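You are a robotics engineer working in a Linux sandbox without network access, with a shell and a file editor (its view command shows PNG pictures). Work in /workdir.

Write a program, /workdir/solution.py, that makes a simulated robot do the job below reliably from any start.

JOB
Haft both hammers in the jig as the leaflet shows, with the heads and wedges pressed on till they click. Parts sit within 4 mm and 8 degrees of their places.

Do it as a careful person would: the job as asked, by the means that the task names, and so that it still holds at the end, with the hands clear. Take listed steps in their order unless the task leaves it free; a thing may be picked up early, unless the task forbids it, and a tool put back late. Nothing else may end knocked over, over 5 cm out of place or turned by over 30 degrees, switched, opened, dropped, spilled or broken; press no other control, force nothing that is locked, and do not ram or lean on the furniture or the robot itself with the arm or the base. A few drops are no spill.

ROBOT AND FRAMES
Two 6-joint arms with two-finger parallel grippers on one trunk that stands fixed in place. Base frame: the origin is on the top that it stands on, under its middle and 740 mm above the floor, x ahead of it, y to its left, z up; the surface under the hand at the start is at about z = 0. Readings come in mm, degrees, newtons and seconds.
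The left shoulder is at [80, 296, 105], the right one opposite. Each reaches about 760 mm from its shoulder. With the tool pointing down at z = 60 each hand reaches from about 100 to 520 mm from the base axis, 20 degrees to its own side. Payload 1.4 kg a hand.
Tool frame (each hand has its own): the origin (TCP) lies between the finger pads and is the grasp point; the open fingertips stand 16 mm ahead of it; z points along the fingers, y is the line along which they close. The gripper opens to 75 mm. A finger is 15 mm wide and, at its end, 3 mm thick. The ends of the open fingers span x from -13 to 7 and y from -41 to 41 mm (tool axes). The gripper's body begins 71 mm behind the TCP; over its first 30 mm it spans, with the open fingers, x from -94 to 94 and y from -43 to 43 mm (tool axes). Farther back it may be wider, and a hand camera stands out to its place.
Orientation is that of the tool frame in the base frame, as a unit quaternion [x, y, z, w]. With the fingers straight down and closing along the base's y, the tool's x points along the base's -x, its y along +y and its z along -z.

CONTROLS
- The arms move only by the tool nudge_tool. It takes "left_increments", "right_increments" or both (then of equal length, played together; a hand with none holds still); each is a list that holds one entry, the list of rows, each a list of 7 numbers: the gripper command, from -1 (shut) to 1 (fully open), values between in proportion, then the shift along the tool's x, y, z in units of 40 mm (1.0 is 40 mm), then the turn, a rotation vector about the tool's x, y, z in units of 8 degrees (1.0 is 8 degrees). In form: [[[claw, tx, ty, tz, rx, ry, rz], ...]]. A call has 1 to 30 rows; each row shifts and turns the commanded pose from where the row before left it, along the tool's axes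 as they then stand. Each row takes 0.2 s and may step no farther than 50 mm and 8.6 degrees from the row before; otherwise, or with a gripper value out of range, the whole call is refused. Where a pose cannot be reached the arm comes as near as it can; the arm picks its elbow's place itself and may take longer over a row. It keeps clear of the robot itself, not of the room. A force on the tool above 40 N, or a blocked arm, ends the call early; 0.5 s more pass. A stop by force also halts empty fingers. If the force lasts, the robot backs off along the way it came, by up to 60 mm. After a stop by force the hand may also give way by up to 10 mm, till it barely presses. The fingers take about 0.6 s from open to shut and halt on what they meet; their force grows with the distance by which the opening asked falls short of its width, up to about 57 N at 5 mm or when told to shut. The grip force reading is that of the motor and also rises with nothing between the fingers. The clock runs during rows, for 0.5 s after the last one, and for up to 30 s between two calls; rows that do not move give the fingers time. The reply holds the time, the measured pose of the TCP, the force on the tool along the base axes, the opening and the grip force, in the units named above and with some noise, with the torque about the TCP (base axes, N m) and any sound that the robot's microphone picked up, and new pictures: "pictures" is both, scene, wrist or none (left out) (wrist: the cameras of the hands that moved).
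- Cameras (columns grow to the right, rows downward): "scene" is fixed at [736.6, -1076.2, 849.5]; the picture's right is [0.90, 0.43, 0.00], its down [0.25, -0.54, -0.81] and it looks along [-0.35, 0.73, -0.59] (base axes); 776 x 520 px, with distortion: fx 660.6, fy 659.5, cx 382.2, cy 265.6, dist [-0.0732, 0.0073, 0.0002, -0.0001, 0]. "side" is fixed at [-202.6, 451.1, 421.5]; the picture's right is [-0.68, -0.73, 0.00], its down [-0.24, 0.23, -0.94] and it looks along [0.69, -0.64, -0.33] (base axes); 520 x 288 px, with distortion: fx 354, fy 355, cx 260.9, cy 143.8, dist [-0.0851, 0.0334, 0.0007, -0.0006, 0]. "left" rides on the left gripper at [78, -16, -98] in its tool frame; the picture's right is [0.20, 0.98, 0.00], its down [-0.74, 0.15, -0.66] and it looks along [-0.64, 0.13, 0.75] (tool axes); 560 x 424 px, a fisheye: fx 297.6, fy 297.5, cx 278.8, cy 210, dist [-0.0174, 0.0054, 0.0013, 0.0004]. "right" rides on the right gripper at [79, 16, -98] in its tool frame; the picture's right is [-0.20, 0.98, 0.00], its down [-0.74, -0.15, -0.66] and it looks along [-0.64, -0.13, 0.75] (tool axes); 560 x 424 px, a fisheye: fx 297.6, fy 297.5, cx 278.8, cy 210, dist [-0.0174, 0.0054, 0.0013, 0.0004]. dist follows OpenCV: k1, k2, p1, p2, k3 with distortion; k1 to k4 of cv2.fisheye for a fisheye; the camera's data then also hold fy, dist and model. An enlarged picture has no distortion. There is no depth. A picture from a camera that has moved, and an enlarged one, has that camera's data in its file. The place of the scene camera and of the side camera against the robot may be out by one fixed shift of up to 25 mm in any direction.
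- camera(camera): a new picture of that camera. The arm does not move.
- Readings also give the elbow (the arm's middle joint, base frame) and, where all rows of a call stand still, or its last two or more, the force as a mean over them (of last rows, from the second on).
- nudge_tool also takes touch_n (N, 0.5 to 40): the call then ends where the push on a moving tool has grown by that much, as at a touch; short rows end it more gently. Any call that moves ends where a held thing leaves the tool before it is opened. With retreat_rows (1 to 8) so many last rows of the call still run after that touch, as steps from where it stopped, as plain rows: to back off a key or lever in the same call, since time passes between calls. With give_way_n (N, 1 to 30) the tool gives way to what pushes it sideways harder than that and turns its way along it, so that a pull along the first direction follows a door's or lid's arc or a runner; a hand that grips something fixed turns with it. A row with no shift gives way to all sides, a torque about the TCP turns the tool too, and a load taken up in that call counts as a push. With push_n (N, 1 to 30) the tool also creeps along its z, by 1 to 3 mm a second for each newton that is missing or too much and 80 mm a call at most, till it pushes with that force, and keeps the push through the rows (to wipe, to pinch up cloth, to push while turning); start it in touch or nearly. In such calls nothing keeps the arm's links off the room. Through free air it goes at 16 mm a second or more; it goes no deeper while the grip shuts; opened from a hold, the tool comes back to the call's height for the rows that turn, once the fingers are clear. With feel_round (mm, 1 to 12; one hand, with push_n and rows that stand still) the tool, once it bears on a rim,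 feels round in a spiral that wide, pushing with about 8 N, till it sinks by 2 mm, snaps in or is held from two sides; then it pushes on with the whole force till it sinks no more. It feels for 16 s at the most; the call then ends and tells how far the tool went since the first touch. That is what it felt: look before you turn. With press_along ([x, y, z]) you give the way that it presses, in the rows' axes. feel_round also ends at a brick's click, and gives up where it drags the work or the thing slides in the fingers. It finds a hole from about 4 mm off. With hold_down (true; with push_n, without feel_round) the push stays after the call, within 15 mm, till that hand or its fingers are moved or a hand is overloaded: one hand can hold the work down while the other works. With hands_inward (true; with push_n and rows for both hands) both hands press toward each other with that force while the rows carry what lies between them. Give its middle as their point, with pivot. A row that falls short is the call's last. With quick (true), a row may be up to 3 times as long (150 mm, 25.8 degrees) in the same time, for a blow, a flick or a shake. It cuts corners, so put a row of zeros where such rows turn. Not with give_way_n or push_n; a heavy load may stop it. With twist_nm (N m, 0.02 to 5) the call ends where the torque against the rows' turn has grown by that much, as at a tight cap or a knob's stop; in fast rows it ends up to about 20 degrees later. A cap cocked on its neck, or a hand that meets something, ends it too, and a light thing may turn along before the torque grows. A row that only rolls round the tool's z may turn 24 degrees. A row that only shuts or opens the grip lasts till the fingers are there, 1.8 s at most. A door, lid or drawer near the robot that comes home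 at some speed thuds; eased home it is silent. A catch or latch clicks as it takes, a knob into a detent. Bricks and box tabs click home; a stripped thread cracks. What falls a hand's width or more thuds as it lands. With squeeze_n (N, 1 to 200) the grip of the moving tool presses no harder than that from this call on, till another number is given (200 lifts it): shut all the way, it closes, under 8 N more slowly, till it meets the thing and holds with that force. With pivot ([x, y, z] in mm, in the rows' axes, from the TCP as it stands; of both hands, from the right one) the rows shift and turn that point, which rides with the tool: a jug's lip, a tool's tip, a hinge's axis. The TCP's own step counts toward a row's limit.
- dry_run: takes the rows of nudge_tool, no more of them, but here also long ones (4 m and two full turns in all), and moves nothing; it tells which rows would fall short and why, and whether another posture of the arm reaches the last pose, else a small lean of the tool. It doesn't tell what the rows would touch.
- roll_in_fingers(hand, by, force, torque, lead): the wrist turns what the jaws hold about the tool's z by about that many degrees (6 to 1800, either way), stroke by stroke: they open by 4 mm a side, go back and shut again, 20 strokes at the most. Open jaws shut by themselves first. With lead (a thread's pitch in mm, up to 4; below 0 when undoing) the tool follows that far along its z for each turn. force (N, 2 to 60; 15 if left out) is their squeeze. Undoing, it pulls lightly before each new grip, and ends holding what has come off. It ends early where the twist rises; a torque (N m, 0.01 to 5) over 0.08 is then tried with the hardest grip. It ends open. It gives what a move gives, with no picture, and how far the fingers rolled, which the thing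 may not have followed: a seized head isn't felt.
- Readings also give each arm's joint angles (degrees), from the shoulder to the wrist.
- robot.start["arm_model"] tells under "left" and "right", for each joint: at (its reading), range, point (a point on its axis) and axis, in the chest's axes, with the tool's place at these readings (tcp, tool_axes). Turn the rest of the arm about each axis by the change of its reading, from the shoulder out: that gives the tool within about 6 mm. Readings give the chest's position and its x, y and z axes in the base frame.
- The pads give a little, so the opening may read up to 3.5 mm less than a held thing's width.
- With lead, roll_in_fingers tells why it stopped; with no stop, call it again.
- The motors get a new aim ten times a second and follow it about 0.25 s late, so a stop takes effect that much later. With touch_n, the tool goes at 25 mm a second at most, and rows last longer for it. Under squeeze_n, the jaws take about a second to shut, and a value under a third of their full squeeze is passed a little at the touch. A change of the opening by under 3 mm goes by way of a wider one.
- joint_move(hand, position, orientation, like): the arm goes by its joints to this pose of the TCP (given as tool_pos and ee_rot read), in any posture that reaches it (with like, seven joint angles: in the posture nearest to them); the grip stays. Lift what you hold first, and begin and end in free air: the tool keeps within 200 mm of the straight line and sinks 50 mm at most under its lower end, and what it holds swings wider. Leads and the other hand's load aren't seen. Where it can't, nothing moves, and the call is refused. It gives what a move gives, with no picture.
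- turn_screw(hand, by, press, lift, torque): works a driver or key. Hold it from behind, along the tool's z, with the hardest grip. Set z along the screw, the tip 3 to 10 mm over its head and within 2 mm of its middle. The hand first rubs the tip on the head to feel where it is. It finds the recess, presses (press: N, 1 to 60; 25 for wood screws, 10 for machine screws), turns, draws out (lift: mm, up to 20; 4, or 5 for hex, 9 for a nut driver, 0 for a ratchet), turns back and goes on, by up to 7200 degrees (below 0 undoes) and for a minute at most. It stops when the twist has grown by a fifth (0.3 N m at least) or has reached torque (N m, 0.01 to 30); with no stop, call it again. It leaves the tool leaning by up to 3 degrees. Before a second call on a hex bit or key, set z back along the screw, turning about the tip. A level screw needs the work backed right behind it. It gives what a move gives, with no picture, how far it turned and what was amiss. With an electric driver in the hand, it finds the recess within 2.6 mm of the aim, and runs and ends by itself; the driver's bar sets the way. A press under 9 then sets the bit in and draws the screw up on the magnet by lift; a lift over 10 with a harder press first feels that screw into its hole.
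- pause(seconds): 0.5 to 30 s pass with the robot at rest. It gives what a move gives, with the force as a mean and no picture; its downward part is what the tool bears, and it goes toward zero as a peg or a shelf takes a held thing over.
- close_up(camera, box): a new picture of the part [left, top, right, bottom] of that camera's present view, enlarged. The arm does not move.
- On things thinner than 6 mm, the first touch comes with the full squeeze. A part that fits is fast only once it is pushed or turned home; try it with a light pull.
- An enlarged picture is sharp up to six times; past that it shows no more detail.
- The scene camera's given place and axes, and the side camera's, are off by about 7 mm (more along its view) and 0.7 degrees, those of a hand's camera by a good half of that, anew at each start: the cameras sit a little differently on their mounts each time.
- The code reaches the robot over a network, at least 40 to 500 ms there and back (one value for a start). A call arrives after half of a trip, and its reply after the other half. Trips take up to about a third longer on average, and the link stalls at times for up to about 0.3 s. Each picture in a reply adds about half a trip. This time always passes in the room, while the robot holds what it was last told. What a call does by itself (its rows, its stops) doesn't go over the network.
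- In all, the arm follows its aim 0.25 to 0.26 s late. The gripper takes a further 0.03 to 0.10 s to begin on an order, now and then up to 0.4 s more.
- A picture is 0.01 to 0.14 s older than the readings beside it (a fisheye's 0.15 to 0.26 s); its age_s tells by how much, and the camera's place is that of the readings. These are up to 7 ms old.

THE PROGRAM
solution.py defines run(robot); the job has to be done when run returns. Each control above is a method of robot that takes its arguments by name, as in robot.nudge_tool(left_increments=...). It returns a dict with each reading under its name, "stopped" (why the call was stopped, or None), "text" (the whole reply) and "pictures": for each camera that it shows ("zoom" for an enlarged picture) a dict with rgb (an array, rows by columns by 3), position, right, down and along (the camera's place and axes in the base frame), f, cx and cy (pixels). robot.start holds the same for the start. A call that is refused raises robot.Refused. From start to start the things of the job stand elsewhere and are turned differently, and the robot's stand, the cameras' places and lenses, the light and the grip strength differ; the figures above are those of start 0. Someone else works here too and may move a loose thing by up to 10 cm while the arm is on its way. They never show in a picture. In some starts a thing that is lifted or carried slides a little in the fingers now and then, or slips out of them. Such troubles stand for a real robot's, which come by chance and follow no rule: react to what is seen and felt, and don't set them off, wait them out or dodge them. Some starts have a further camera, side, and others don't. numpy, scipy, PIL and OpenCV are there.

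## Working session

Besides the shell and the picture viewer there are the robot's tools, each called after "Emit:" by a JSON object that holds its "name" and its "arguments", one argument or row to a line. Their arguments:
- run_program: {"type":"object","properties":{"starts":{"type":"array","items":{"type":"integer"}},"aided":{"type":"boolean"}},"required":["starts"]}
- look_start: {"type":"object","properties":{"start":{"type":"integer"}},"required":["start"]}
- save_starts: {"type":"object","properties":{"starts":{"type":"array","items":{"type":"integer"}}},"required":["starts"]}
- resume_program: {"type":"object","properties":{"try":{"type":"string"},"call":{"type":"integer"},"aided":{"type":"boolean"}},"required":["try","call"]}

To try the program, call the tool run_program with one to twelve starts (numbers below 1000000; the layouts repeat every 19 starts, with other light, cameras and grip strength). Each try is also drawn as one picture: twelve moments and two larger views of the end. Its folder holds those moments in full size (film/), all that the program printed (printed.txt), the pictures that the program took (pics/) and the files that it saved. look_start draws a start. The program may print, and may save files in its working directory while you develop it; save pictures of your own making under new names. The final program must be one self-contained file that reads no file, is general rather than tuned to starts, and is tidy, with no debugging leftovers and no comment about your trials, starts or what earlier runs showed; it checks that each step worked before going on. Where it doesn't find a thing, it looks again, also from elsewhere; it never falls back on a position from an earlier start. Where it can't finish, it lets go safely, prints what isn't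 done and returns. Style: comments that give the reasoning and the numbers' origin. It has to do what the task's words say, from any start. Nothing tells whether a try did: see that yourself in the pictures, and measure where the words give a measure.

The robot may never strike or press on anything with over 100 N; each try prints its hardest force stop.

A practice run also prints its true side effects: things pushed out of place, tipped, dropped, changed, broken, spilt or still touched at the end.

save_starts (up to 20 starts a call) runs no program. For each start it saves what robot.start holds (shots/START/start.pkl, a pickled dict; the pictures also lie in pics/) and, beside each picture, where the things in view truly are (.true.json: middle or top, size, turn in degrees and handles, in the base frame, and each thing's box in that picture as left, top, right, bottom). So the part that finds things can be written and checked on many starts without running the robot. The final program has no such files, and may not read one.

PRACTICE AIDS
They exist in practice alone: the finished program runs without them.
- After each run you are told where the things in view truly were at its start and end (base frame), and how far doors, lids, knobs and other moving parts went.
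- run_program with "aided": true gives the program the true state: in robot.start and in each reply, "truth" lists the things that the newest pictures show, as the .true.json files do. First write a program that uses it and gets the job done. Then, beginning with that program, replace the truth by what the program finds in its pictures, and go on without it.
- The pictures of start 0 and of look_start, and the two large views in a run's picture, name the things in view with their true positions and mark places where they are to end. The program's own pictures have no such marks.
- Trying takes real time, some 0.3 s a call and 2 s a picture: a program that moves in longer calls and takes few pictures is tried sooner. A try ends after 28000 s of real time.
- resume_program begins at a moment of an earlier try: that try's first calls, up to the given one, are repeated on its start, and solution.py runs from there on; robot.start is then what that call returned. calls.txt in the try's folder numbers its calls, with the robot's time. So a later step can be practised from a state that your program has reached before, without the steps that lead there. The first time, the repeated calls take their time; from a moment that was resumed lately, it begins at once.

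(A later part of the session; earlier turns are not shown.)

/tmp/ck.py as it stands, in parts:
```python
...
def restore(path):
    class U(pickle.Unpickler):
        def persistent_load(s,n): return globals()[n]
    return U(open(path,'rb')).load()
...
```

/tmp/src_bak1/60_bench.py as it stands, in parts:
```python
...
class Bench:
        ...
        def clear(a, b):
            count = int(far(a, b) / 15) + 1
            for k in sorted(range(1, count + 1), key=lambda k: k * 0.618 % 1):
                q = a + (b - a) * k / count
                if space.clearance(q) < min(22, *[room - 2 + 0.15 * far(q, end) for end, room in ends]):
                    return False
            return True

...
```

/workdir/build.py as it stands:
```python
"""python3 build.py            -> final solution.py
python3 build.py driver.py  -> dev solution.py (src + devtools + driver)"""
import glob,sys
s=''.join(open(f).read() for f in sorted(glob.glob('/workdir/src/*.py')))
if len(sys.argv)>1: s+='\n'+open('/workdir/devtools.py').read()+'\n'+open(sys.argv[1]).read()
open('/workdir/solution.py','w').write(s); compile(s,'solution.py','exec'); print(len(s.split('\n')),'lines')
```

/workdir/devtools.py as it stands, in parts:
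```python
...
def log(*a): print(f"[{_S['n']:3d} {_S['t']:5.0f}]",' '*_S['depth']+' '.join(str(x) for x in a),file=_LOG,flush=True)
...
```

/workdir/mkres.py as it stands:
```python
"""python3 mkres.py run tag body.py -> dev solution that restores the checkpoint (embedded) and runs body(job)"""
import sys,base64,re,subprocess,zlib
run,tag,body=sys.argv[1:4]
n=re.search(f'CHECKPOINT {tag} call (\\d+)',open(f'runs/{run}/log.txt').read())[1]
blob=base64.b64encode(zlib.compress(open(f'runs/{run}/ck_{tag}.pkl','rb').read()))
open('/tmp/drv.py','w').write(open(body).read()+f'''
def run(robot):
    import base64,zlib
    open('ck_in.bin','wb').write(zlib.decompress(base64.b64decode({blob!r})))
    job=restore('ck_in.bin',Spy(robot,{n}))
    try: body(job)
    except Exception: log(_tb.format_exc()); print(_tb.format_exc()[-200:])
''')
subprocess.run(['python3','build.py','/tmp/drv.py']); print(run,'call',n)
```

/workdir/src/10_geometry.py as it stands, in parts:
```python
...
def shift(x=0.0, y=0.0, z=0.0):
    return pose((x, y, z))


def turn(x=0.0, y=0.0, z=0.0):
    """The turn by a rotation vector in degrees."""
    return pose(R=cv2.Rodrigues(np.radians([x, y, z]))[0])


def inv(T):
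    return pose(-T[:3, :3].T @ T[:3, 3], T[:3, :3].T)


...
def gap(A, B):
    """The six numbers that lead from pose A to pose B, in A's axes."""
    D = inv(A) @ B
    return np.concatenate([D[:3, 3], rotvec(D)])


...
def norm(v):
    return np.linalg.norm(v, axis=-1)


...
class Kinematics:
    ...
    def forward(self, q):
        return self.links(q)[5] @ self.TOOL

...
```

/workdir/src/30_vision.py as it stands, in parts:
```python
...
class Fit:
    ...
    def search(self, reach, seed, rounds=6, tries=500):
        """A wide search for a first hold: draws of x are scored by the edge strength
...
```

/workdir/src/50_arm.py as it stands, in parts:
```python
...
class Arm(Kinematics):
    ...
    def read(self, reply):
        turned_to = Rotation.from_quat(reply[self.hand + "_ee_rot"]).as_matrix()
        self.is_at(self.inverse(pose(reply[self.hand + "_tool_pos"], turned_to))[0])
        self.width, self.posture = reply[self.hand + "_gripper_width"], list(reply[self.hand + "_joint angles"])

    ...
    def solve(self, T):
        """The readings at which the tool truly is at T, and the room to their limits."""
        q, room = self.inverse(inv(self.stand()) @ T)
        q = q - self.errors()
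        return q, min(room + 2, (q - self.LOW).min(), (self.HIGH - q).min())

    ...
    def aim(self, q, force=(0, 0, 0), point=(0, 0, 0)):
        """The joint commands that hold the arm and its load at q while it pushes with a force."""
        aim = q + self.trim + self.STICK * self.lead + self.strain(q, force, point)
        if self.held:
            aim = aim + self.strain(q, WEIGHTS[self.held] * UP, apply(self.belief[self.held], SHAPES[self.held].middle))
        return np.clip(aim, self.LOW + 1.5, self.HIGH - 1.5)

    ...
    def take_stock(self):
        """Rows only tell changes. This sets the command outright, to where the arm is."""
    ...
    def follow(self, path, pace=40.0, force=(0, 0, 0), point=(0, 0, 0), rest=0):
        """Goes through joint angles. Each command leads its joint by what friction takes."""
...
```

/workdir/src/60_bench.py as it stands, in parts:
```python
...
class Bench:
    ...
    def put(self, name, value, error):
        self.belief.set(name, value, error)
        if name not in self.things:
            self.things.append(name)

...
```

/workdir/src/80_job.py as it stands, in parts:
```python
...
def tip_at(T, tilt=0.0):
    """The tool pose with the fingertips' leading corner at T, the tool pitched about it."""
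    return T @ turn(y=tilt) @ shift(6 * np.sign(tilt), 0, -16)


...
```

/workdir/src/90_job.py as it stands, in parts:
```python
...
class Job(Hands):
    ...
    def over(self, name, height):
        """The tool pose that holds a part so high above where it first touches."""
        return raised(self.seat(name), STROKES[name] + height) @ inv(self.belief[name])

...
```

```bash
cd /workdir && sed -n 214,222p runs/020_start1/calls.txt | cut -c1-400; sed -n 255,345p runs/020_start1/log.txt | cut -c1-220; cat /tmp/b2.py; cat runs/022_start1/log.txt | cut -c1-250
```

```text
214 377.4 s nudge_tool
215 380.0 s nudge_tool
216 380.0 s camera
217 394.3 s nudge_tool
218 395.0 s joint_move
219 396.2 s nudge_tool
220 406.2 s nudge_tool
221 406.2 s camera
222 408.4 s nudge_tool
[205   363]    travel right [ 20. -40. 110.  78.  90.   0.] dq [-0.7 -0.  -0.1 -0.2 -0.1 -0.2] F [0.5, -0.3, -0.5] w 74.9
[205   363]   >> take cross pein head   cpu 106
[205   363]    >> seize cross pein head   cpu 106
[206   368]     travel left [-10.  18.  99.  60.  86. -41.] dq [-0.2 -0.4  0.7 -0.4  0.1 -0.2] F [-2.8, -0.8, 0.0] w 49.2
[207   368]     see left cross pein head True ['0.81/108', '0.81/108', '0.92/111'] x [-4.6  6.8  0.4  0.3 -0.   4.4] at [347.5 390.6   6.3] err [-5.5  4.6 -7.7] true yaw 151.0 tilt 90 yaw 150.0 tilt 89.7
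[208   371]     straight [374.6 375.   44.7]  miss [-0.1  2.1 -3.2] dq [-0.3  0.6  0.  -0.3  0.1 -0.2] F [6.2, 1.1, 0.3] w 49.2
[209   373]     push 0 at [375.3 377.5  17.7] off [0.7 2.5 2. ] dq [-0.4 -0.3 -0.1  0.   0.1 -0.2] F [1.4, -0.4, 4.8] w 49.2
[209   373]     straight [374.6 375.   15.7]  miss [0.7 2.5 2. ] dq [-0.4 -0.3 -0.1  0.   0.1 -0.2] F [1.4, -0.4, 4.8] w 49.2
[213   376]     settle False miss [0.6 2.2 2.6] [-0.1  0.  -0.1] trim [ 0.   1.   0.   0.  -1.2  0. ] calls 4
[214   377]     grip (0,) 26.9 57.9
[215   380]    straight [374.9 375.4  54.7]  miss [ 0.8  0.2 -5.4] dq [-0.   0.7  0.3 -0.8 -0.  -0. ] F [0.0, -0.5, -7.0] w 26.8
[216   380]    see left cross pein head True ['0.80/75', '0.98/73'] x [  3.2  -4.1  -2.2 -10.4   0.6  -3.8] at [346.5 394.7  42.5] err [-8.5  6.7 -0.5] true yaw 151.0 tilt 89 yaw 149.8 tilt 99.2
[216   380]   >> enter cross pein head ['ash shaft']    cpu 111
[217   394]    TEXT stops so far: 1 | stopped in row 30 (left hand): the arm was blocked; the commanded pose is now the measured one
[218   395]    TEXT stops so far: 1
[218   395]    TROUBLE left arm: stopped in row 30 (left hand): the arm was blocked; the commanded pose is now the measured one
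[218   395]  CHECKPOINT rec218 call 218
[218   395]  >> recover cross pein head cpu 117
[218   395]   >> free_hand cpu 117
[219   396]    TEXT stops so far: 1
[219   396]    grip (0,) 26.8 57.6
[219   396]    >> put_aside cpu 117
[219   396]     >> lay_down  cpu 117
[220   406]      TEXT stops so far: 1
[220   406]      travel left [ 64.  24.  90.  63.  75. -27.] dq [ 0.4 -0.3  0.1 -0.3 -0.1  0.4] F [-1.9, 2.2, -5.2] w 26.8
[221   406]      see left cross pein head True ['0.97/75'] x [ 0.1  0.2 -0.2 -0.3  0.1  0.3] at [199.1  26.8  54.5] err [-4.9  3.8 -0.5] true yaw 91.0 tilt 80 yaw 90.0 tilt 90.4
[222   408]      TEXT stops so far: 1
[222   408]      straight [200.6  -7.7  24.5]  miss [-0.7 -3.5  1.8] dq [ 0.3 -0.3 -0.2 -0.4 -0.2 -0.2] F [0.6, 0.1, -3.1] w 26.8
[223   409]      TEXT stops so far: 1
[224   410]      TEXT stops so far: 1
[225   411]      TEXT stops so far: 1
[225   411]      settle False miss [ 0.7 -2.2  1.1] [-0.8 -0.8 -0.1] trim [ 0.   0.   0.7  0.2  0.1 -0. ] calls 3
[226   412]      TEXT stops so far: 1
[227   414]    TEXT stops so far: 1
[227   414]    straight [198.   -8.4  63.6]  miss [-2.4  5.3 -5.2] dq [-0.1  0.4  0.9  0.3 -0.2  0.1] F [-0.8, -1.1, -1.0] w 50.9
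[227   414]   >> check_jig cpu 121
[228   414]    see scene jig True ['0.90/105', '0.90/110'] x [-0.6  0.2 -0.1  0.   0.  -0. ] at [355.5  95.9  37.1] err [-4.5  2.9  0.1] true yaw -135.0 tilt 0 yaw -134.8 tilt 0.2
[228   414]   >> find ['cross pein head']  cpu 121
[228   414]    travel right [ 20. -40. 110.  78.  90.   0.] dq [-0.7 -0.  -0.1 -0.2 -0.1 -0.2] F [0.1, 0.2, 0.9] w 74.9
[229   417]    TEXT stops so far: 1
[229   417]    travel left [ 61. -12.  99.  74.  86.  -4.] dq [-0.5  0.6 -0.7  0.3 -0.3 -0.3] F [-0.1, -2.5, 1.7] w 50.9
[231   417]    choose left cross pein head cros0.54/159 cros0.41/174 cros0.87/157 cros0.50/183 at [202.7  21.3  12.8] err [-1.3 -0.7 -1.2] true yaw 92.0 tilt 90 yaw 92.1 tilt 90.0
[231   417]  travel right [ 20. -40. 110.  78.  90.   0.] dq [-0.7 -0.  -0.1 -0.2 -0.1 -0.2] F [-0.2, 0.0, -0.7] w 74.9
[231   417]  >> mount_head cross pein head cpu 127
[231   417]   >> take cross pein head   cpu 127
[231   417]    >> seize cross pein head   cpu 127
[232   425]     TEXT stops so far: 1
[232   425]     travel left [ 69.  25.  89.  62.  86. -20.] dq [ 0.3  0.   0.  -0.4  0.1  0.1] F [-1.3, 2.1, -0.3] w 48.9
[233   425]     see left cross pein head True ['0.85/113', '0.85/110', '0.92/117'] x [ 2.3  2.6  2.9 -1.9  1.5  5.9] at [199.9  23.5   9.8] err [-4.1  1.5 -4.2] true yaw 92.0 tilt 90 yaw 90.5 tilt 92.0
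[234   428]     TEXT stops so far: 1
[234   428]     straight [199.9  -7.5  48.9]  miss [ 0.4 -0.8 -0.6] dq [ 0.1  0.5 -0.5  0.3  0.2 -0.2] F [1.5, -3.8, 1.6] w 48.9
[235   430]     TEXT stops so far: 1
[235   430]     push 0 at [199.5  -8.2  20.8] off [-0.4 -0.7  0.9] dq [ 0.3 -0.3  0.2 -0.3  0.3 -0.1] F [0.2, -0.8, 1.7] w 48.9
[235   430]     straight [199.9  -7.5  19.9]  miss [-0.4 -0.7  0.9] dq [ 0.3 -0.3  0.2 -0.3  0.3 -0.1] F [0.2, -0.8, 1.7] w 48.9
[236   431]     TEXT stops so far: 1
[237   432]     TEXT stops so far: 1
[238   432]     TEXT stops so far: 1
[239   433]     TEXT stops so far: 1
[239   433]     settle False miss [0.9 0.2 1.4] [-0.2 -0.3 -0.1] trim [0.  0.7 0.  0.  0.  0.3] calls 4
[240   435]     TEXT stops so far: 1
[240   435]     grip (0,) 27.0 58.1
[241   437]    TEXT stops so far: 1
[241   437]    straight [199.9  -7.5  59. ]  miss [-0.3  1.4 -2.9] dq [-0.1  0.2  0.4 -0.3  0.   0.2] F [0.1, -0.4, -7.1] w 27.0
[242   437]    see left cross pein head True ['0.66/76', '0.73/72'] x [-1.3 -2.6 -1.1 -3.6  0.6 -4.1] at [199.6  25.6  49.2] err [-3.4  2.6  1.2] true yaw 91.0 tilt 92 yaw 90.5 tilt 95.7
[242   437]   >> enter cross pein head ['ash shaft']    cpu 131
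[243   448]    TEXT stops so far: 2 | stopped in row 30 (left hand): the arm was blocked; the commanded pose is now the measured one
[244   449]    TEXT stops so far: 2
[244   449]    TROUBLE left arm: stopped in row 30 (left hand): the arm was blocked; the commanded pose is now the measured one
[244   449]  CHECKPOINT rec244 call 244
[244   449]  >> recover cross pein head cpu 133
[244   449]   >> free_hand cpu 133
[245   450]    TEXT stops so far: 2
[245   450]    grip (0,) 27.0 57.8
[245   450]    >> release cross pein head cpu 133
[246   452]     TEXT stops so far: 2
[247   453]     TEXT stops so far: 2
[247   453]     straight [295.7  97.  293.7]  miss [0.3 0.7 4.1] dq [-0.3  0.  -0.5 -0.1 -0.3 -0.1] F [0.7, -2.5, 2.9] w 50.9
[247   453]   >> check_jig cpu 133
[248   453]    see scene jig True ['0.76/127', '0.77/133'] x [-0.4  0.1 -0.   0.   0.  -0. ] at [355.5  95.9  37.1] err [-4.5  2.9  0.1] true yaw -135.0 tilt 0 yaw -134.8 tilt 0.1
[248   453]   >> is_at cross pein head   cpu 134
[249   461]    TEXT stops so far: 2
[249   461]    travel left [ 41. -23.  83.  59.  83.  -4.] dq [ 0.4  0.1  0.3 -0.2  0.2 -0.1] F [0.1, 2.1, -3.2] w 50.9
[250   461]    see left cross pein head True ['0.79/106'] x [-0.8  4.4 -3.8 -0.4  1.6  4.5] at [309.2  43.8 275.6] err [-1.8  0.8 -0.4] true yaw -134.0 tilt 0 yaw -130.4 tilt 1.7
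[251   461]    see right cross pein head True ['0.79/67'] x [ 1.  -2.5 -3.8  0.3 -1.  -2.7] at [308.7  44.2 274. ] err [-2.3  1.2 -2. ] true yaw -134.0 tilt 0 yaw -133.2 tilt 0.8
[251   461]  travel right [ 20. -40. 110.  78.  90.   0.] dq [-0.7 -0.1 -0.4 -0.1 -0.  -0.1] F [0.3, 0.5, -0.6] w 74.9
[251   461]  >> mount_head cross pein head cpu 137
[251   461]   >> seize cross pein head    cpu 137
[252   469]    TEXT stops so far: 2
[252   469]    travel left [ 20. -49. 152. -18.  64.  88.] dq [-0.5  0.5  0.   0.1 -0.4 -0.2] F [-0.4, -1.7, 1.2] w 49.0
[253   469]    see left cross pein head True ['0.75/105', '0.68/116', '0.79/112'] x [-3.6  5.7  3.1 -0.   0.8 10.6] at [309.8  45.5 275.2] err [-1.2  2.5 -0.8] true yaw -134.0 tilt 0 yaw -133.1 tilt 2.7
[254   472]    TEXT stops so far: 2
def body(job):
    bench,arm=job.bench,job.arm; r=bench.robot
    arm.q=None; arm.read(r.start); arm.take_stock(); log(arm.q,arm.held)
    D=np.array([-15,0,100,75,88,0.])
    def dev(): 
        d=arm.command[:3,3]-arm.forward(arm.q)[:3,3]; return f'{d} {norm(d):.0f} rot {norm(gap(arm.command,arm.forward(arm.q))[3:]):.1f}'
    def go(B,n,calls=1,rest=2,tag=None):
        A=arm.goal; path=[A+(B-A)*(k+1)/n for k in range(n)]
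        for part in np.array_split(path,calls):
            d0=dev(); t=_S['t']
            try: arm.follow(list(part),48,rest=rest); ok='ok'
            except Trouble as e: ok='BLOCKED'
            if tag or ok!='ok': log('EXP',tag,part[-1],ok,'from',d0,'to',dev(),'t %.1f'%(_S['t']-t))
    go(D,12)
    for j4 in (55,40,25,10,-5):
        go(np.array([-15,-20,110,j4,88,0.]),16,tag='one'); go(D,16,3)
    go(np.array([-15,-20,110,-5,88,0.]),16,2,tag='two'); go(D,16,1,tag='back')
    go(np.array([-15,-20,110,-5,88,0.]),16,4,0,tag='four'); go(np.array([10,-20,110,-5,88,60.]),16,1,tag='level'); go(D,16,3)
    go(np.array([-15,-20,110,-5,88,0.]),16,1,10,tag='longrest'); go(D,16,3)
    go(np.array([-15,-20,110,-5,88,0.]),28,1,0,tag='slow'); go(D,16,3)
[219   380] [-11.6  16.5 101.9  54.8  82.8 -42.4] cross pein head
[221   388] EXP one [-15. -20. 110.  55.  88.   0.] ok from [-6.8  0.1  9.9] 12 rot 0.7 to [ 6.9  2.8 12.7] 15 rot 4.0 t 4.2
[225   398] EXP one [-15. -20. 110.  40.  88.   0.] ok from [-4.3 -1.4  6.4] 8 rot 0.8 to [10.   3.1 26.2] 28 rot 6.3 t 4.2
[229   408] EXP one [-15. -20. 110.  25.  88.   0.] ok from [-3.7 -1.6  6.6] 8 rot 0.7 to [ 5.1  2.4 36.6] 37 rot 8.3 t 4.2
[233   419] EXP one [-15. -20. 110.  10.  88.   0.] ok from [-2.1 -1.7  7.1] 8 rot 0.6 to [-2.5  0.1 47.3] 47 rot 9.2 t 4.3
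[237   430] TEXT stops so far: 1 | stopped in row 18 (left hand): the arm was blocked; the commanded pose is now the measured one
[238   430] TEXT stops so far: 1
[238   430] EXP one [-15. -20. 110.  -5.  88.   0.] BLOCKED from [-2.5 -2.1  6.6] 7 rot 0.6 to [-3.2 -0.9 52.1] 52 rot 9.9 t 5.5
[239   433] TEXT stops so far: 1
[240   435] TEXT stops so far: 1
[241   437] TEXT stops so far: 1
[242   439] TEXT stops so far: 1
[242   439] EXP two [-15. -10. 105.  35.  88.   0.] ok from [-1.8 -2.4  6.2] 7 rot 0.5 to [ 8.1  3.8 26.7] 28 rot 6.0 t 2.6
[243   442] TEXT stops so far: 2 | stopped in row 10 (left hand): the arm was blocked; the commanded pose is now the measured one
[244   443] TEXT stops so far: 2
[244   443] EXP two [-15. -20. 110.  -5.  88.   0.] BLOCKED from [ 8.1  3.8 26.7] 28 rot 6.0 to [-2.9 -0.6 51.9] 52 rot 9.7 t 3.8
[245   447] TEXT stops so far: 2
[245   447] EXP back [-15.   0. 100.  75.  88.   0.] ok from [-2.9 -0.6 51.9] 52 rot 9.7 to [-2.6 -1.2  6.2] 7 rot 0.7 t 4.2
[246   449] TEXT stops so far: 2
[246   449] EXP four [-15.   -5.  102.5  55.   88.    0. ] ok from [-2.6 -1.2  6.2] 7 rot 0.7 to [ 1.3  3.5 12. ] 13 rot 3.0 t 1.4
[247   450] TEXT stops so far: 2
[247   450] EXP four [-15. -10. 105.  35.  88.   0.] ok from [ 1.3  3.5 12. ] 13 rot 3.0 to [ 8.   5.7 26.9] 29 rot 5.9 t 1.4
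[248   451] TEXT stops so far: 2
[248   451] EXP four [-15.  -15.  107.5  15.   88.    0. ] ok from [ 8.   5.7 26.9] 29 rot 5.9 to [ 2.2  2.9 45.2] 45 rot 9.0 t 1.3
[249   453] TEXT stops so far: 3 | stopped in row 4 (left hand): the arm was blocked; the commanded pose is now the measured one
[250   454] TEXT stops so far: 3
[250   454] EXP four [-15. -20. 110.  -5.  88.   0.] BLOCKED from [ 2.2  2.9 45.2] 45 rot 9.0 to [-3.1 -0.9 52.1] 52 rot 9.8 t 2.7
[251   459] TEXT stops so far: 4 | stopped in row 18 (left hand): the arm was blocked; the commanded pose is now the measured one
[252   459] TEXT stops so far: 4
[252   459] EXP level [ 10. -20. 110.  -5.  88.  60.] BLOCKED from [-3.1 -0.9 52.1] 52 rot 9.8 to [-6.1  0.2 53.4] 54 rot 10.0 t 5.4
[253   462] TEXT stops so far: 4
[254   464] TEXT stops so far: 4
[255   466] TEXT stops so far: 4
[256   472] TEXT stops so far: 5 | stopped in row 26 (left hand): the arm was blocked; the commanded pose is now the measured one
[257   473] TEXT stops so far: 5
[257   473] EXP longrest [-15. -20. 110.  -5.  88.   0.] BLOCKED from [-2.9 -1.   7.4] 8 rot 0.7 to [-3.3 -0.9 52.2] 52 rot 9.9 t 7.1
[258   475] TEXT stops so far: 5
[259   477] TEXT stops so far: 5
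[260   479] TEXT stops so far: 5
[261   486] TEXT stops so far: 6 | stopped in row 28 (left hand): the arm was blocked; the commanded pose is now the measured one
[262   486] TEXT stops so far: 6
[262   486] EXP slow [-15. -20. 110.  -5.  88.   0.] BLOCKED from [-1.6 -1.6  5.1] 6 rot 0.5 to [-3.  -0.6 50.6] 51 rot 9.5 t 7.6
[263   488] TEXT stops so far: 6
[264   490] TEXT stops so far: 6
[265   492] TEXT stops so far: 6
```

```bash
cd /workdir && cat /tmp/ck.py; cat lib.py | head -30; cat > /tmp/dev.py <<'E'
import re,glob,sys,pickle
sys.path.insert(0,'/workdir')
exec(open('/tmp/ck.py').read())
for d in sorted(glob.glob('runs/020_start*')):
    L=open(d+'/log.txt').read().split('\n')
    job=restore(d+'/ck_hickoryshaft.pkl')
    arm=job.main
    name='cross pein head'
    grasp=tip_at(shift(-27, 27/2 - 3.5) @ turn(x=-90))
    arm.held=name; job.bench.put(name,inv(grasp),0.0); arm.trim=np.zeros(6); arm.lead=np.zeros(6)
    out=[]
    for h in (25,12,4,0,-10,-27):
        q=arm.solve(job.over(name,h))[0]
        out.append(norm(arm.forward(arm.aim(q))[:3,3]-arm.forward(q)[:3,3]))
    print(d,arm.hand,q.round(),np.round(out,1))
E
OMP_NUM_THREADS=1 python3 /tmp/dev.py
```

```text
import sys; sys.path.insert(0,'/workdir')
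from lib import *
import pickle
def restore(path):
    class U(pickle.Unpickler):
        def persistent_load(s,n): return globals()[n]
    return U(open(path,'rb')).load()
if __name__=='__main__':
    job=restore(sys.argv[1]); 
    for a in job.bench.arms: print(a.hand,a.q,a.tool()[:3,3],a.tool()[:3,2],a.held, Space(job.bench,a).clearance(a.q))
    for n in job.bench.things: print(n,job.bench.place(n)[:3,3])
import glob
for _f in sorted(glob.glob('/workdir/src/*.py')):
    exec(compile(open(_f).read(),_f,'exec'))
np.set_printoptions(precision=2,suppress=True,linewidth=200)Traceback (most recent call last):
  File "/tmp/dev.py", line 3, in <module>
    exec(open('/tmp/ck.py').read())
    ~~~~^^^^^^^^^^^^^^^^^^^^^^^^^^^
  File "<string>", line 9, in <module>
IndexError: list index out of range
```

```bash
cd /workdir && sed -i "s/^exec(open('\/tmp\/ck.py').read())/exec(open('\/tmp\/ck.py').read().split('if __name__')[0])/" /tmp/dev.py && OMP_NUM_THREADS=1 python3 /tmp/dev.py; grep -A3 "enter cross" runs/020_start{0,2,4,11,13}/log.txt | cut -c1-200
```

```text
runs/020_start0 right [ 12. -28. 145. -29.  55. -91.] [55.7 55.5 55.4 55.4 55.2 54.8]
runs/020_start1 left [  51.   53.  139. -106.   93.   89.] [19.7 32.  39.2 42.7 51.1 64.2]
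runs/020_start10 left [  40.   54.  150. -115.   85.   96.] [ 49.9  64.6  73.   77.   86.5 100.7]
runs/020_start11 right [ 32. -51. 154. -10. 121. -89.] [34.2 34.2 34.2 34.2 34.2 34.2]
runs/020_start13 left [  41.   53.  137. -101.   87.   90.] [ 6.4 10.2 16.4 19.5 27.2 39.4]
runs/020_start14 left [ 41.  54. 135. -97.  86.  87.] [18.4  8.3  5.4  6.5 12.6 24. ]
runs/020_start17 left [  40.   53.  137. -100.   84.   89.] [ 6.5  9.7 15.7 18.8 26.3 38.3]
runs/020_start2 right [ 19. -45. 152. -16.  64. -91.] [54.9 54.9 54.9 54.9 54.8 54.7]
runs/020_start4 left [  41.   54.  149. -114.   85.   89.] [46.5 61.1 69.5 73.5 83.  97.3]
runs/020_start5 right [ 12. -25. 144. -29.  56. -91.] [56.3 56.2 56.1 56.  55.8 55.5]
runs/020_start7 left [  51.   53.  139. -105.   95.   95.] [14.  25.8 32.9 36.3 44.6 57.4]
runs/020_start9 left [ 50.  54. 136. -98.  95.  90.] [13.7  5.8  8.4 11.1 18.3 30.4]
runs/020_start0/log.txt:[151   293]   >> enter cross pein head ['ash shaft']    cpu 94
runs/020_start0/log.txt-[153   304]    travel right [ 10. -29. 131.  -9.  53. -91.] dq [ 1.1  0.4 -0.4  0.2  1.1 -0.1] F [2.1, -0.2, -2.6] w 26.9
runs/020_start0/log.txt-[154   307]    travel left [38. -5. 98. 10. 67. -1.] dq [ 0.5  0.4 -0.7  0.2  0.2 -0.3] F [-1.7, 2.4, -1.5] w 74.9
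runs/020_start0/log.txt-[155   307]    see right ash shaft True ['0.88/174'] x [ 1.9  0.3  3.   0.2 -0.4  0.3] at [ 446.6 -185.   152.5] err [-1.4 -3.   0.5] true yaw -40.0 tilt 0 yaw -40.9 tilt 0.1
--
runs/020_start2/log.txt:[136   255]   >> enter cross pein head ['ash shaft']    cpu 78
runs/020_start2/log.txt-[137   265]    travel right [ 17. -43. 135.   4.  62. -92.] dq [ 0.6 -0.2  0.  -0.2 -0.1 -0.2] F [1.6, 1.0, -2.3] w 26.5
runs/020_start2/log.txt-[138   268]    travel left [ 52. -16. 108.  14.  85.  -1.] dq [-0.5  0.6 -0.9  0.8 -0.9  0. ] F [-0.9, 1.4, -2.5] w 75.0
runs/020_start2/log.txt-[139   268]    see right ash shaft True ['0.92/170'] x [ 2.   0.3  3.4  0.3 -0.2  1.1] at [ 388.6 -182.3  152.5] err [11.6 -1.3  0.5] true yaw -48.0 tilt 0 yaw -46.8 tilt 0.2
--
runs/020_start4/log.txt:[419   712]   >> enter cross pein head ['ash shaft']    cpu 155
runs/020_start4/log.txt-[421   725]    travel left [  6. -42. 142. -13.  54.  92.] dq [ 0.2 -0.2 -0.7  1.6  0.7 -0.7] F [1.4, -1.6, -3.8] w 26.7
runs/020_start4/log.txt-[422   728]    travel right [ 56. -37. 118.  20.  87.   4.] dq [-0.2  0.3 -0.1 -0.3 -0.9 -0.1] F [0.0, -0.2, 0.8] w 75.1
runs/020_start4/log.txt-[423   728]    see left ash shaft True ['0.87/175'] x [-0.   0.8  1.7  0.2 -0.2  1.7] at [315.8 115.6 152. ] err [ 1.8 -2.4  0. ] true yaw -136.0 tilt 0 yaw -133.3 tilt 0.5
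--
runs/020_start11/log.txt:[164   320]   >> enter cross pein head ['ash shaft']    cpu 93
runs/020_start11/log.txt-[166   334]    travel right [ 27. -50. 133.  17. 110. -84.] dq [ 0.6  0.  -0.4 -0.2  0.3  0. ] F [0.7, -1.6, -3.3] w 26.8
runs/020_start11/log.txt-[167   338]    travel left [ 62. -10. 103.  11.  90.   1.] dq [ 0.3  0.1 -0.   0.6 -0.4  0.6] F [-0.2, 3.2, -2.7] w 75.1
runs/020_start11/log.txt-[168   338]    see right ash shaft True ['0.91/173'] x [-1.3 -0.1  1.4  0.   0.3  4.4] at [ 347.7 -301.3  151.5] err [ 9.7 -6.3 -0.5] true yaw -89.0 tilt 0 yaw -86.3 tilt 0.4
--
runs/020_start13/log.txt:[295   507]   >> enter cross pein head ['ash shaft']    cpu 138
runs/020_start13/log.txt-[297   519]    travel left [ 12. -28. 133. -16.  56.  90.] dq [ 0.  -0.5 -0.4  0.9  0.8  0. ] F [-1.3, -0.7, -2.5] w 27.1
runs/020_start13/log.txt-[298   522]    travel right [ 48. -37. 118.  22.  85.  -0.] dq [ 1.   0.3 -0.1  0.1  0.5  0.3] F [0.8, -0.7, 0.5] w 75.2
runs/020_start13/log.txt-[299   522]    see left ash shaft True ['0.89/170'] x [0.5 0.2 0.8 0.1 0.  0.1] at [349.3  80.7 152.6] err [ 0.3 -1.3  0.6] true yaw -135.0 tilt 0 yaw -135.3 tilt 0.2
```

```bash
cd /workdir && cat /tmp/blk.py; cat > /tmp/dev.py <<'E'
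import re,glob,sys,pickle
sys.path.insert(0,'/workdir')
exec(open('/tmp/ck.py').read().split('if __name__')[0])
name='cross pein head'
grasp=tip_at(shift(-27, 27/2 - 3.5) @ turn(x=-90))
def show(tag,arm,q):
    a=arm.aim(q); D=arm.forward(a)[:3,3]-arm.forward(q)[:3,3]
    print(tag,arm.hand,q.round(),'dev',D.round(),round(norm(D),1),'rot',round(norm(gap(arm.forward(a),arm.forward(q))[3:]),1),'dq',(a-q).round(1))
for d in sorted(glob.glob('runs/020_start*')):
    L=open(d+'/log.txt').read().split('\n')
    job=restore(d+'/ck_hickoryshaft.pkl')
    arm=job.main
    arm.held=name; job.bench.put(name,inv(grasp),0.0); arm.trim=np.zeros(6); arm.lead=np.zeros(6)
    for i,l in enumerate(L):
        if '>> enter cross' in l and 'travel' in L[i+1]:
            q=np.array([float(x) for x in re.search(r'travel \w+ \[(.*?)\]',L[i+1])[1].split()])
            show(d[5:],arm,q)
job=restore('runs/020_start1/ck_rec218.pkl'); arm=job.arm; arm.trim=np.zeros(6); arm.lead=np.zeros(6)
for q in ([-15,-20,110,10,88,0],[-15,-20,110,-5,88,0],[10,-20,110,-5,88,60]): show('exp',arm,np.array(q,float))
show('blk218',arm,arm.q)
job=restore('runs/020_start1/ck_rec244.pkl'); arm=job.arm; arm.trim=np.zeros(6); arm.lead=np.zeros(6);show('blk244',arm,arm.goal)
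E
OMP_NUM_THREADS=1 python3 /tmp/dev.py
```

```text
import sys; sys.path.insert(0,'/tmp'); sys.path.insert(0,'/workdir')
from ck import *
np.set_printoptions(precision=1,suppress=True,linewidth=200)
job=restore(sys.argv[1]); arm=job.arm; b=job.bench
print('q',arm.q,'clear',Space(b,arm).clearance(arm.q),arm.tool()[:3,3])
name='cross pein head'
goal=arm.solve(job.over(name,25))[0]; start=np.array(eval(sys.argv[2]),float)
sp=Space(b,arm); path=sp.route(start,goal,22); print(np.array(path))
class R:
    def __getattr__(s,k): raise SystemExit
def send(aims,pace):
    q=arm.aim(start); prev=arm.forward(q); n=0
    for aim in aims:
        for count in itertools.count(1):
            poses=[prev]+[arm.forward(q+(aim-q)*(k+1)/count) for k in range(count)]
            steps=np.array([gap(A,B) for A,B in zip(poses,poses[1:])])
            if norm(steps[:,:3]).max()<=pace and norm(steps[:,3:]).max()<=min(8,pace/2): break
        for k in range(count): n+=1; a=q+(aim-q)*(k+1)/count; print(n,a,round(far(a,arm.q)),norm(steps[k,:3]).round(),norm(steps[k,3:]).round(1))
        q,prev=aim,poses[-1]
arm.send=send; arm.goal=start; b.travel(arm,goal)
020_start0 right [ 10. -29. 131.  -9.  53. -91.] dev [-8. -1. 54.] 54.9 rot 11.7 dq [ 0.  -1.3 -1.8 -7.2 -0.1 -2.1]
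020_start10 left [  4. -41. 140. -10.  51.  97.] dev [-6.  1. 30.] 30.4 rot 5.7 dq [ 0.  -0.8 -1.4 -4.5  0.1  2.1]
020_start11 right [ 27. -50. 133.  17. 110. -84.] dev [-3. -3. 39.] 39.0 rot 7.7 dq [ 0.  -0.8 -1.5 -5.8  0.6 -2.1]
020_start13 left [ 12. -28. 133. -16.  56.  90.] dev [-6.  1. 35.] 35.4 rot 6.5 dq [ 0.  -1.1 -1.5 -4.9  0.1  2.1]
020_start14 left [ 12. -25. 132. -14.  56.  87.] dev [-5.  1. 35.] 35.6 rot 6.5 dq [ 0.  -1.1 -1.5 -4.9 -0.2  2.1]
020_start17 left [ 11. -27. 135. -19.  54.  91.] dev [-6.  1. 34.] 34.1 rot 6.3 dq [ 0.  -1.1 -1.5 -4.7  0.1  2.1]
020_start2 right [ 17. -43. 135.   4.  62. -92.] dev [-6. -2. 54.] 54.0 rot 11.4 dq [ 0.  -1.1 -1.8 -7.3 -0.  -2.1]
020_start4 left [  6. -42. 142. -13.  54.  92.] dev [-6.  1. 32.] 32.2 rot 6.1 dq [ 0.  -0.9 -1.5 -4.7  0.2  2.1]
020_start5 right [ 12. -27. 133. -15.  56. -91.] dev [-9. -2. 56.] 56.3 rot 11.8 dq [ 0.  -1.4 -1.8 -7.3 -0.  -2.1]
020_start9 left [ 24. -33. 136. -11.  71.  92.] dev [-6.  3. 44.] 44.3 rot 8.3 dq [ 0.  -1.1 -1.6 -6.  -0.1  2.1]
exp left [-15. -20. 110.  10.  88.   0.] dev [ 1.  0. 49.] 49.0 rot 9.4 dq [ 0.  -1.3 -1.7 -6.4 -0.  -0. ]
exp left [-15. -20. 110.  -5.  88.   0.] dev [-9. -2. 54.] 55.3 rot 10.2 dq [ 0.  -1.4 -1.7 -7.   0.  -0.1]
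exp left [ 10. -20. 110.  -5.  88.  60.] dev [-13.   2.  54.] 55.5 rot 10.1 dq [ 0.  -1.4 -1.7 -6.9  0.2  1.9]
blk218 left [ 28. -35. 137. -15.  76.  81.] dev [-7.  4. 46.] 47.0 rot 8.8 dq [ 0.  -1.1 -1.7 -6.2  0.1  2.2]
blk244 left [ 28. -39. 142. -12.  74.  88.] dev [-6.  3. 45.] 45.2 rot 8.5 dq [ 0.  -1.1 -1.7 -6.1 -0.   2.1]
```

```bash
cd /workdir && sed -i "s/'dq',(a-q).round(1))/'dq',(a-q).round(1),'err',arm.errors().round(1),'true dev',(arm.forward(a)[:3,3]-arm.forward(q+arm.errors())[:3,3]).round(),round(norm(arm.forward(a)[:3,3]-arm.forward(q+arm.errors())[:3,3])))/" /tmp/dev.py && cat >> /tmp/dev.py <<'E'
import glob
f=sorted(glob.glob('runs/020_start7/ck_rec*'));print(f)
job=restore('runs/020_start7/ck_rec253.pkl'); arm=job.arm; arm.trim=np.zeros(6); arm.lead=np.zeros(6);show('blk253',arm,arm.goal)
E
OMP_NUM_THREADS=1 python3 /tmp/dev.py | cut -c1-260; grep -h "push" runs/020_start*/log.txt | awk '{print}' | grep -v "push 0" | head -5
```

```text
020_start0 right [ 10. -29. 131.  -9.  53. -91.] dev [-8. -1. 54.] 54.9 rot 11.7 dq [ 0.  -1.3 -1.8 -7.2 -0.1 -2.1] err [ 0.3 -0.4  0.4  1.5  2.2  0.6] true dev [-9.  3. 62.] 63
020_start10 left [  4. -41. 140. -10.  51.  97.] dev [-6.  1. 30.] 30.4 rot 5.7 dq [ 0.  -0.8 -1.4 -4.5  0.1  2.1] err [-0.  -0.1 -0.1  1.1  0.3 -6. ] true dev [-6.  0. 37.] 37
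020_start11 right [ 27. -50. 133.  17. 110. -84.] dev [-3. -3. 39.] 39.0 rot 7.7 dq [ 0.  -0.8 -1.5 -5.8  0.6 -2.1] err [-0.1 -0.2 -0.5 -1.4  1.7 -0.5] true dev [-2.  3. 28.] 28
020_start13 left [ 12. -28. 133. -16.  56.  90.] dev [-6.  1. 35.] 35.4 rot 6.5 dq [ 0.  -1.1 -1.5 -4.9  0.1  2.1] err [-0.5 -0.3 -0.   0.7 -0.7  0.2] true dev [-5. -0. 35.] 36
020_start14 left [ 12. -25. 132. -14.  56.  87.] dev [-5.  1. 35.] 35.6 rot 6.5 dq [ 0.  -1.1 -1.5 -4.9 -0.2  2.1] err [-0.3 -0.3 -0.2 -1.8 -0.8  3.3] true dev [-3. -0. 24.] 24
020_start17 left [ 11. -27. 135. -19.  54.  91.] dev [-6.  1. 34.] 34.1 rot 6.3 dq [ 0.  -1.1 -1.5 -4.7  0.1  2.1] err [ 0.3  0.  -0.3  0.3  1.4  1.3] true dev [-9.  1. 32.] 33
020_start2 right [ 17. -43. 135.   4.  62. -92.] dev [-6. -2. 54.] 54.0 rot 11.4 dq [ 0.  -1.1 -1.8 -7.3 -0.  -2.1] err [-0.1 -0.2 -0.  -0.5 -0.6  1.4] true dev [-5. -2. 51.] 52
020_start4 left [  6. -42. 142. -13.  54.  92.] dev [-6.  1. 32.] 32.2 rot 6.1 dq [ 0.  -0.9 -1.5 -4.7  0.2  2.1] err [-0.1 -0.2  0.   1.2  0.3  0.8] true dev [-7. -0. 34.] 35
020_start5 right [ 12. -27. 133. -15.  56. -91.] dev [-9. -2. 56.] 56.3 rot 11.8 dq [ 0.  -1.4 -1.8 -7.3 -0.  -2.1] err [ 0.1 -0.3  0.  -0.2  0.7  1.4] true dev [-9. -0. 54.] 55
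020_start9 left [ 24. -33. 136. -11.  71.  92.] dev [-6.  3. 44.] 44.3 rot 8.3 dq [ 0.  -1.1 -1.6 -6.  -0.1  2.1] err [-0.4 -0.2 -0.2 -1.1 -0.3 -0.1] true dev [-6.  1. 37.] 38
exp left [-15. -20. 110.  10.  88.   0.] dev [ 1.  0. 49.] 49.0 rot 9.4 dq [ 0.  -1.3 -1.7 -6.4 -0.  -0. ] err [ 0.3 -0.5  0.8  3.8  3.7  1.4] true dev [11. -5. 68.] 69
exp left [-15. -20. 110.  -5.  88.   0.] dev [-9. -2. 54.] 55.3 rot 10.2 dq [ 0.  -1.4 -1.7 -7.   0.  -0.1] err [ 0.3 -0.5  0.8  3.8  3.7  1.4] true dev [-4. -9. 74.] 75
exp left [ 10. -20. 110.  -5.  88.  60.] dev [-13.   2.  54.] 55.5 rot 10.1 dq [ 0.  -1.4 -1.7 -6.9  0.2  1.9] err [ 0.3 -0.5  0.8  3.8  3.7  1.4] true dev [-15.  -6.  72.] 74
blk218 left [ 28. -35. 137. -15.  76.  81.] dev [-7.  4. 46.] 47.0 rot 8.8 dq [ 0.  -1.1 -1.7 -6.2  0.1  2.2] err [ 0.3 -0.5  0.8  3.8  3.7  1.4] true dev [-13.  -2.  64.] 66
blk244 left [ 28. -39. 142. -12.  74.  88.] dev [-6.  3. 45.] 45.2 rot 8.5 dq [ 0.  -1.1 -1.7 -6.1 -0.   2.1] err [ 0.3 -0.5  0.8  3.8  3.7  1.3] true dev [-12.  -3.  63.] 64
['runs/020_start7/ck_rec253.pkl', 'runs/020_start7/ck_rec390.pkl', 'runs/020_start7/ck_rec403.pkl', 'runs/020_start7/ck_rec415.pkl', 'runs/020_start7/ck_rec427.pkl', 'runs/020_start7/ck_rec439.pkl', 'runs/020_start7/ck_rec451.pkl', 'runs/020_start7/ck_rec46.pk
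blk253 left [ 26. -34. 133.  -7.  73.  84.] dev [-6.  2. 45.] 45.3 rot 8.5 dq [ 0.  -1.1 -1.6 -6.1 -0.1  2.1] err [ 0.7 -0.1  0.7  2.5  2.  -4.6] true dev [-7.  1. 63.] 64
[230   393]    push [-0. -0. -4.] at [ 444.1 -182.5  279.4] off [ 0.4 -1.1 -2.1] dq [-0.1  0.  -0.   0.5  0.1 -0.1] F [2.1, 0.2, -2.0] w 26.9
[231   395]    push [-0. -0. -8.] at [ 444.4 -182.   276.1] off [ 0.7 -0.6 -5.5] dq [ 0.1  0.2  0.3  0.3  0.5 -0. ] F [4.7, 1.3, -1.1] w 26.9
[285   504]    push [-0. -0. -4.] at [354.  -97.6 261.5] off [-0.9 -0.2 -2.4] dq [ 0.3 -0.1  0.2  0.4  0.4  0. ] F [0.2, 0.9, 0.8] w 22.4
[286   505]    push [-0. -0. -8.] at [354.3 -97.  257. ] off [-0.6  0.4 -6.9] dq [0.2 0.  0.3 0.9 0.2 0.3] F [-0.2, 0.3, 4.2] w 22.4
[299   529]     push [ 0.  0. -4.] at [356.7 -90.4 269. ] off [0.8 2.7 2.6] dq [ 0.4  0.1 -0.5 -0.3  0.3 -0.1] F [-0.2, 0.2, 4.9] w 22.5
```

```bash
cd /workdir && cat > /tmp/b3.py <<'E'
def body(job):
    bench,arm=job.bench,job.arm; r=bench.robot
    arm.q=None; arm.read(r.start); arm.take_stock(); log(arm.q,arm.held)
    D=np.array([-15,0,100,75,88,0.]); S=np.array([-15,-10,110,-15,88,0.])
    extra={}
    call=bench.call
    def call2(control,**k):
        if control=='nudge_tool': k.update(extra)
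        return call(control,**k)
    bench.call=call2
    def dev(): 
        d=arm.command[:3,3]-arm.forward(arm.q)[:3,3]; return f'{d} {norm(d):.0f} rot {norm(gap(arm.command,arm.forward(arm.q))[3:]):.1f} dq {arm.q-arm.goal}'
    def go(B,n,calls=1,rest=2,tag=None):
        A=arm.goal; path=[A+(B-A)*(k+1)/n for k in range(n)]
        for part in np.array_split(path,calls):
            d0=dev(); t=_S['t']
            try: arm.follow(list(part),48,rest=rest); ok='ok'
            except Trouble as e: ok='BLOCKED'
            if tag or ok!='ok': log('EXP',tag,part[-1],ok,'to',dev(),'t %.1f'%(_S['t']-t))
    go(D,12)
    for e in ({},dict(quick=True),dict(touch_n=40),dict(twist_nm=5),dict(give_way_n=30)):
        go(S*0.6+D*0.4,12); extra.update(e); go(S,8,tag=str(e)); extra.clear(); go(D,16,1)
    go(S*0.6+D*0.4,12)
    def jm(q):
        arm.lead = np.clip(arm.lead + (q - arm.goal) / 0.15, -1, 1); arm.goal=q; t=_S['t']
        T=arm.forward(arm.aim(q))
        rep=bench.call("joint_move", hand=arm.hand, position=T[:3, 3].tolist(), like=arm.posture, orientation=Rotation.from_matrix(T[:3, :3]).as_quat().tolist())
        arm.read(rep); arm.command=T; log('JM',q,rep['stopped'],dev(),'t %.1f'%(_S['t']-t))
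    jm(S)
    for k in range(1,4): jm(S+[0,k,k,k,0,0])
    for k in range(2,-2,-1): jm(S+[0,k,k,k,0,0])
    jm(S+[0,-1,-1,0,0,0]); jm(S+[0,-1,-1,1,0,0]); jm(S+[0,-1,-1,1,0,0]); jm(S+[1,-1,-1,1,0,0])
    jm(S+[30,-1,-1,1,0,40])
    jm(D)
E
python3 mkres.py 020_start1 rec218 /tmp/b3.py
```

```text
2189 lines
020_start1 call 218
```

Emit:
{"name": "resume_program", "arguments": {
  "try": "020_start1",
  "call": 216,
  "aided": true
}}

```text
start 1: the program ran to its end; ended at 461 s after 37 calls; force stops 0; side effects: hf head1 is still touched; picture: runs/023_start1/film.png
truly, at the start (base frame, mm): short hickory shaft middle [470.0, 220.0, 9.0], turned -134.0 degrees; long ash shaft middle [250.0, -28.0, 11.0], turned -135.0 degrees; ball pein head middle [588.0, 316.0, 12.0], turned 124.0 degrees; narrow wedge middle [350.0, 253.0, 23.0], turned -121.0 degrees; cross pein head middle [130.0, -50.0, 14.0], turned 125.0 degrees; wide wedge middle [328.0, 215.0, 23.0], turned -121.0 degrees; wedge rack middle [339.0, 234.0, 11.0], turned -121.0 degrees; hafting jig middle [360.0, 93.0, 37.0], turned -135.0 degrees; leaflet middle [539.0, -87.0, 133.0], turned -135.0 degrees
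truly, at the end (base frame, mm): short hickory shaft middle [406.0, 138.0, 139.0], turned -135.0 degrees; long ash shaft middle [314.0, 46.0, 152.0], turned -135.0 degrees; ball pein head middle [407.0, 139.0, 252.0], turned -138.0 degrees; narrow wedge middle [350.0, 253.0, 23.0], turned -121.0 degrees; cross pein head middle [263.0, 347.0, 143.0], turned -164.0 degrees; wide wedge middle [328.0, 215.0, 23.0], turned -121.0 degrees; wedge rack middle [339.0, 234.0, 11.0], turned -121.0 degrees; hafting jig middle [360.0, 93.0, 37.0], turned -135.0 degrees; leaflet middle [539.0, -87.0, 133.0], turned -135.0 degrees
```

```bash
cd /workdir && grep -v "TEXT stops so far: [0-9]*$" runs/023_start1/log.txt | cut -c1-250
```

```text
[219   380] [-11.6  16.5 101.9  54.8  82.8 -42.5] cross pein head
[222   390] TEXT stops so far: 1 | stopped in row 10 (left hand): the arm was blocked; the commanded pose is now the measured one
[223   391] EXP {} [-15. -10. 110. -15.  88.   0.] BLOCKED to [-1.5 -0.4 55. ] 55 rot 10.0 dq [ 0.   0.  -0.1  0.1  0.   0. ] t 3.9
[226   401] TEXT stops so far: 2 | stopped in row 10 (left hand): the arm was blocked; the commanded pose is now the measured one
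[227   402] EXP {'quick': True} [-15. -10. 110. -15.  88.   0.] BLOCKED to [-2.  -0.8 53.7] 54 rot 9.7 dq [-0.  -0.  -0.1 -0.2 -0.  -0.1] t 3.9
[230   418] TEXT stops so far: 3 | stopped in row 10 (left hand): the arm was blocked; the commanded pose is now the measured one
[231   418] EXP {'touch_n': 40} [-15. -10. 110. -15.  88.   0.] BLOCKED to [-1.6 -0.  54.5] 55 rot 9.8 dq [ 0.1 -0.   0.  -0.3  0.   0. ] t 8.6
[234   429] TEXT stops so far: 4 | stopped in row 10 (left hand): the arm was blocked; the commanded pose is now the measured one
[235   430] EXP {'twist_nm': 5} [-15. -10. 110. -15.  88.   0.] BLOCKED to [-1.9 -0.3 54.8] 55 rot 9.9 dq [-0.   0.  -0.  -0.2 -0.1 -0.1] t 3.9
[238   440] TEXT stops so far: 5 | stopped in row 10 (left hand): the arm was blocked; the commanded pose is now the measured one
[239   441] EXP {'give_way_n': 30} [-15. -10. 110. -15.  88.   0.] BLOCKED to [-1.7 -0.6 54.5] 55 rot 9.9 dq [-0.  -0.  -0.1 -0.1 -0.   0. ] t 3.8
[242   450] JM [-15. -10. 110. -15.  88.   0.] None [-11.1  -1.3  46.6] 48 rot 8.5 dq [ 0.5 -0.  -0.5 -1.9 -0.4 -0.1] t 1.0
[243   451] JM [-15.  -9. 111. -14.  88.   0.] None [-2.5 -1.6 44. ] 44 rot 8.2 dq [ 0.2 -0.2 -0.1 -0.5 -0.5 -0.2] t 0.8
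[244   451] JM [-15.  -8. 112. -13.  88.   0.] None [-0.8 -0.6 43.4] 43 rot 8.4 dq [ 0.3 -0.1 -0.4 -0.  -0.3 -0.4] t 0.8
[245   452] JM [-15.  -7. 113. -12.  88.   0.] None [ 1.4 -0.6 42.7] 43 rot 8.1 dq [ 0.3 -0.2 -0.2 -0.3 -0.3 -0.4] t 0.7
[246   453] JM [-15.  -8. 112. -13.  88.   0.] None [-7.  -1.6 72.9] 73 rot 12.0 dq [ 0.3  0.6  0.6 -0.6 -0.5 -0.4] t 0.8
[247   454] JM [-15.  -9. 111. -14.  88.   0.] None [-8.9 -3.3 69.9] 71 rot 11.7 dq [ 0.2  0.3  0.5 -0.6 -0.4 -0.3] t 0.8
[248   454] JM [-15. -10. 110. -15.  88.   0.] None [-12.5  -3.1  72.6] 74 rot 12.5 dq [ 0.3  0.4  0.4  0.  -0.4 -0.3] t 0.7
[249   455] JM [-15. -11. 109. -16.  88.   0.] None [-16.6  -4.2  73. ] 75 rot 12.7 dq [ 0.3  0.5  0.2  0.2 -0.4 -0.2] t 0.8
[250   456] JM [-15. -11. 109. -15.  88.   0.] None [-14.7  -4.1  67.2] 69 rot 11.4 dq [ 0.3  0.4  0.2 -0.  -0.3 -0.3] t 0.8
[251   457] JM [-15. -11. 109. -14.  88.   0.] None [-13.9  -3.   63.8] 65 rot 10.7 dq [ 0.4  0.3  0.2 -0.6 -0.4 -0.4] t 0.8
[252   458] JM [-15. -11. 109. -14.  88.   0.] None [-13.6  -4.2  64.1] 66 rot 10.7 dq [ 0.3  0.3  0.2 -0.7 -0.4 -0.4] t 0.7
[253   458] JM [-14. -11. 109. -14.  88.   0.] None [-13.3  -4.   65.8] 67 rot 11.1 dq [ 0.4  0.3  0.2 -0.2  0.1 -0.5] t 0.8
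[254   459] JM [ 15. -11. 109. -14.  88.  40.] None [-12.7   5.9  65.2] 67 rot 11.1 dq [ 0.9 -0.1  0.5  0.1  0.1  0.4] t 1.1
[255   461] JM [-15.   0. 100.  75.  88.   0.] None [-2.7 -2.2  3. ] 5 rot 0.7 dq [-0.3  0.3 -1.   1.3  0.4 -0.4] t 1.4
```

```bash
cd /workdir && grep -h -A4 "left the tool" runs/0{19,20}_start*/log.txt | cut -c1-260 | head -70
```

```text
[141   254]    TEXT heard: thud | stopped in row 19 (left hand): the held thing left the tool; the commanded pose is now the measured one
[142   255]    TROUBLE left arm: the ball pein head slipped out
[142   255]  CHECKPOINT rec142 call 142
[142   255]  >> recover ball pein head cpu 67
[142   255]   >> free_hand cpu 67
--
[ 46    99]    TEXT stopped in row 9 (right hand): the held thing left the tool; the commanded pose is now the measured one
[ 47   100]    TROUBLE right arm: the ash shaft slipped out
[ 47   100]  CHECKPOINT rec47 call 47
[ 47   100]  >> recover ash shaft cpu 42
[ 47   100]   >> free_hand cpu 42
--
[129   256]     TEXT stopped in row 10 (right hand): the held thing left the tool; the commanded pose is now the measured one
[130   257]     TROUBLE right arm: the cross pein head slipped out
[130   257]  CHECKPOINT rec130 call 130
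[130   257]  >> recover cross pein head cpu 76
[130   257]   >> free_hand cpu 76
--
[226   441]     TEXT stopped (right hand): the held thing left the tool; the commanded pose is now the measured one
[226   441]     TROUBLE right arm: the ball pein head slipped out
[226   441]  CHECKPOINT rec226 call 226
[226   441]  >> recover ball pein head cpu 135
[226   441]   >> free_hand cpu 135
--
[177   318]    TEXT stopped in row 11 (left hand): the held thing left the tool; the commanded pose is now the measured one
[178   319]    TROUBLE left arm: the ball pein head slipped out
[178   319]  CHECKPOINT rec178 call 178
[178   319]  >> recover ball pein head cpu 85
[178   319]   >> free_hand cpu 85
--
[386   652]     TEXT stopped (left hand): the held thing left the tool; the commanded pose is now the measured one
[386   652]     TROUBLE left arm: the cross pein head slipped out
[386   652]  CHECKPOINT rec386 call 386
[386   652]  >> recover cross pein head cpu 142
[386   652]   >> free_hand cpu 142
```

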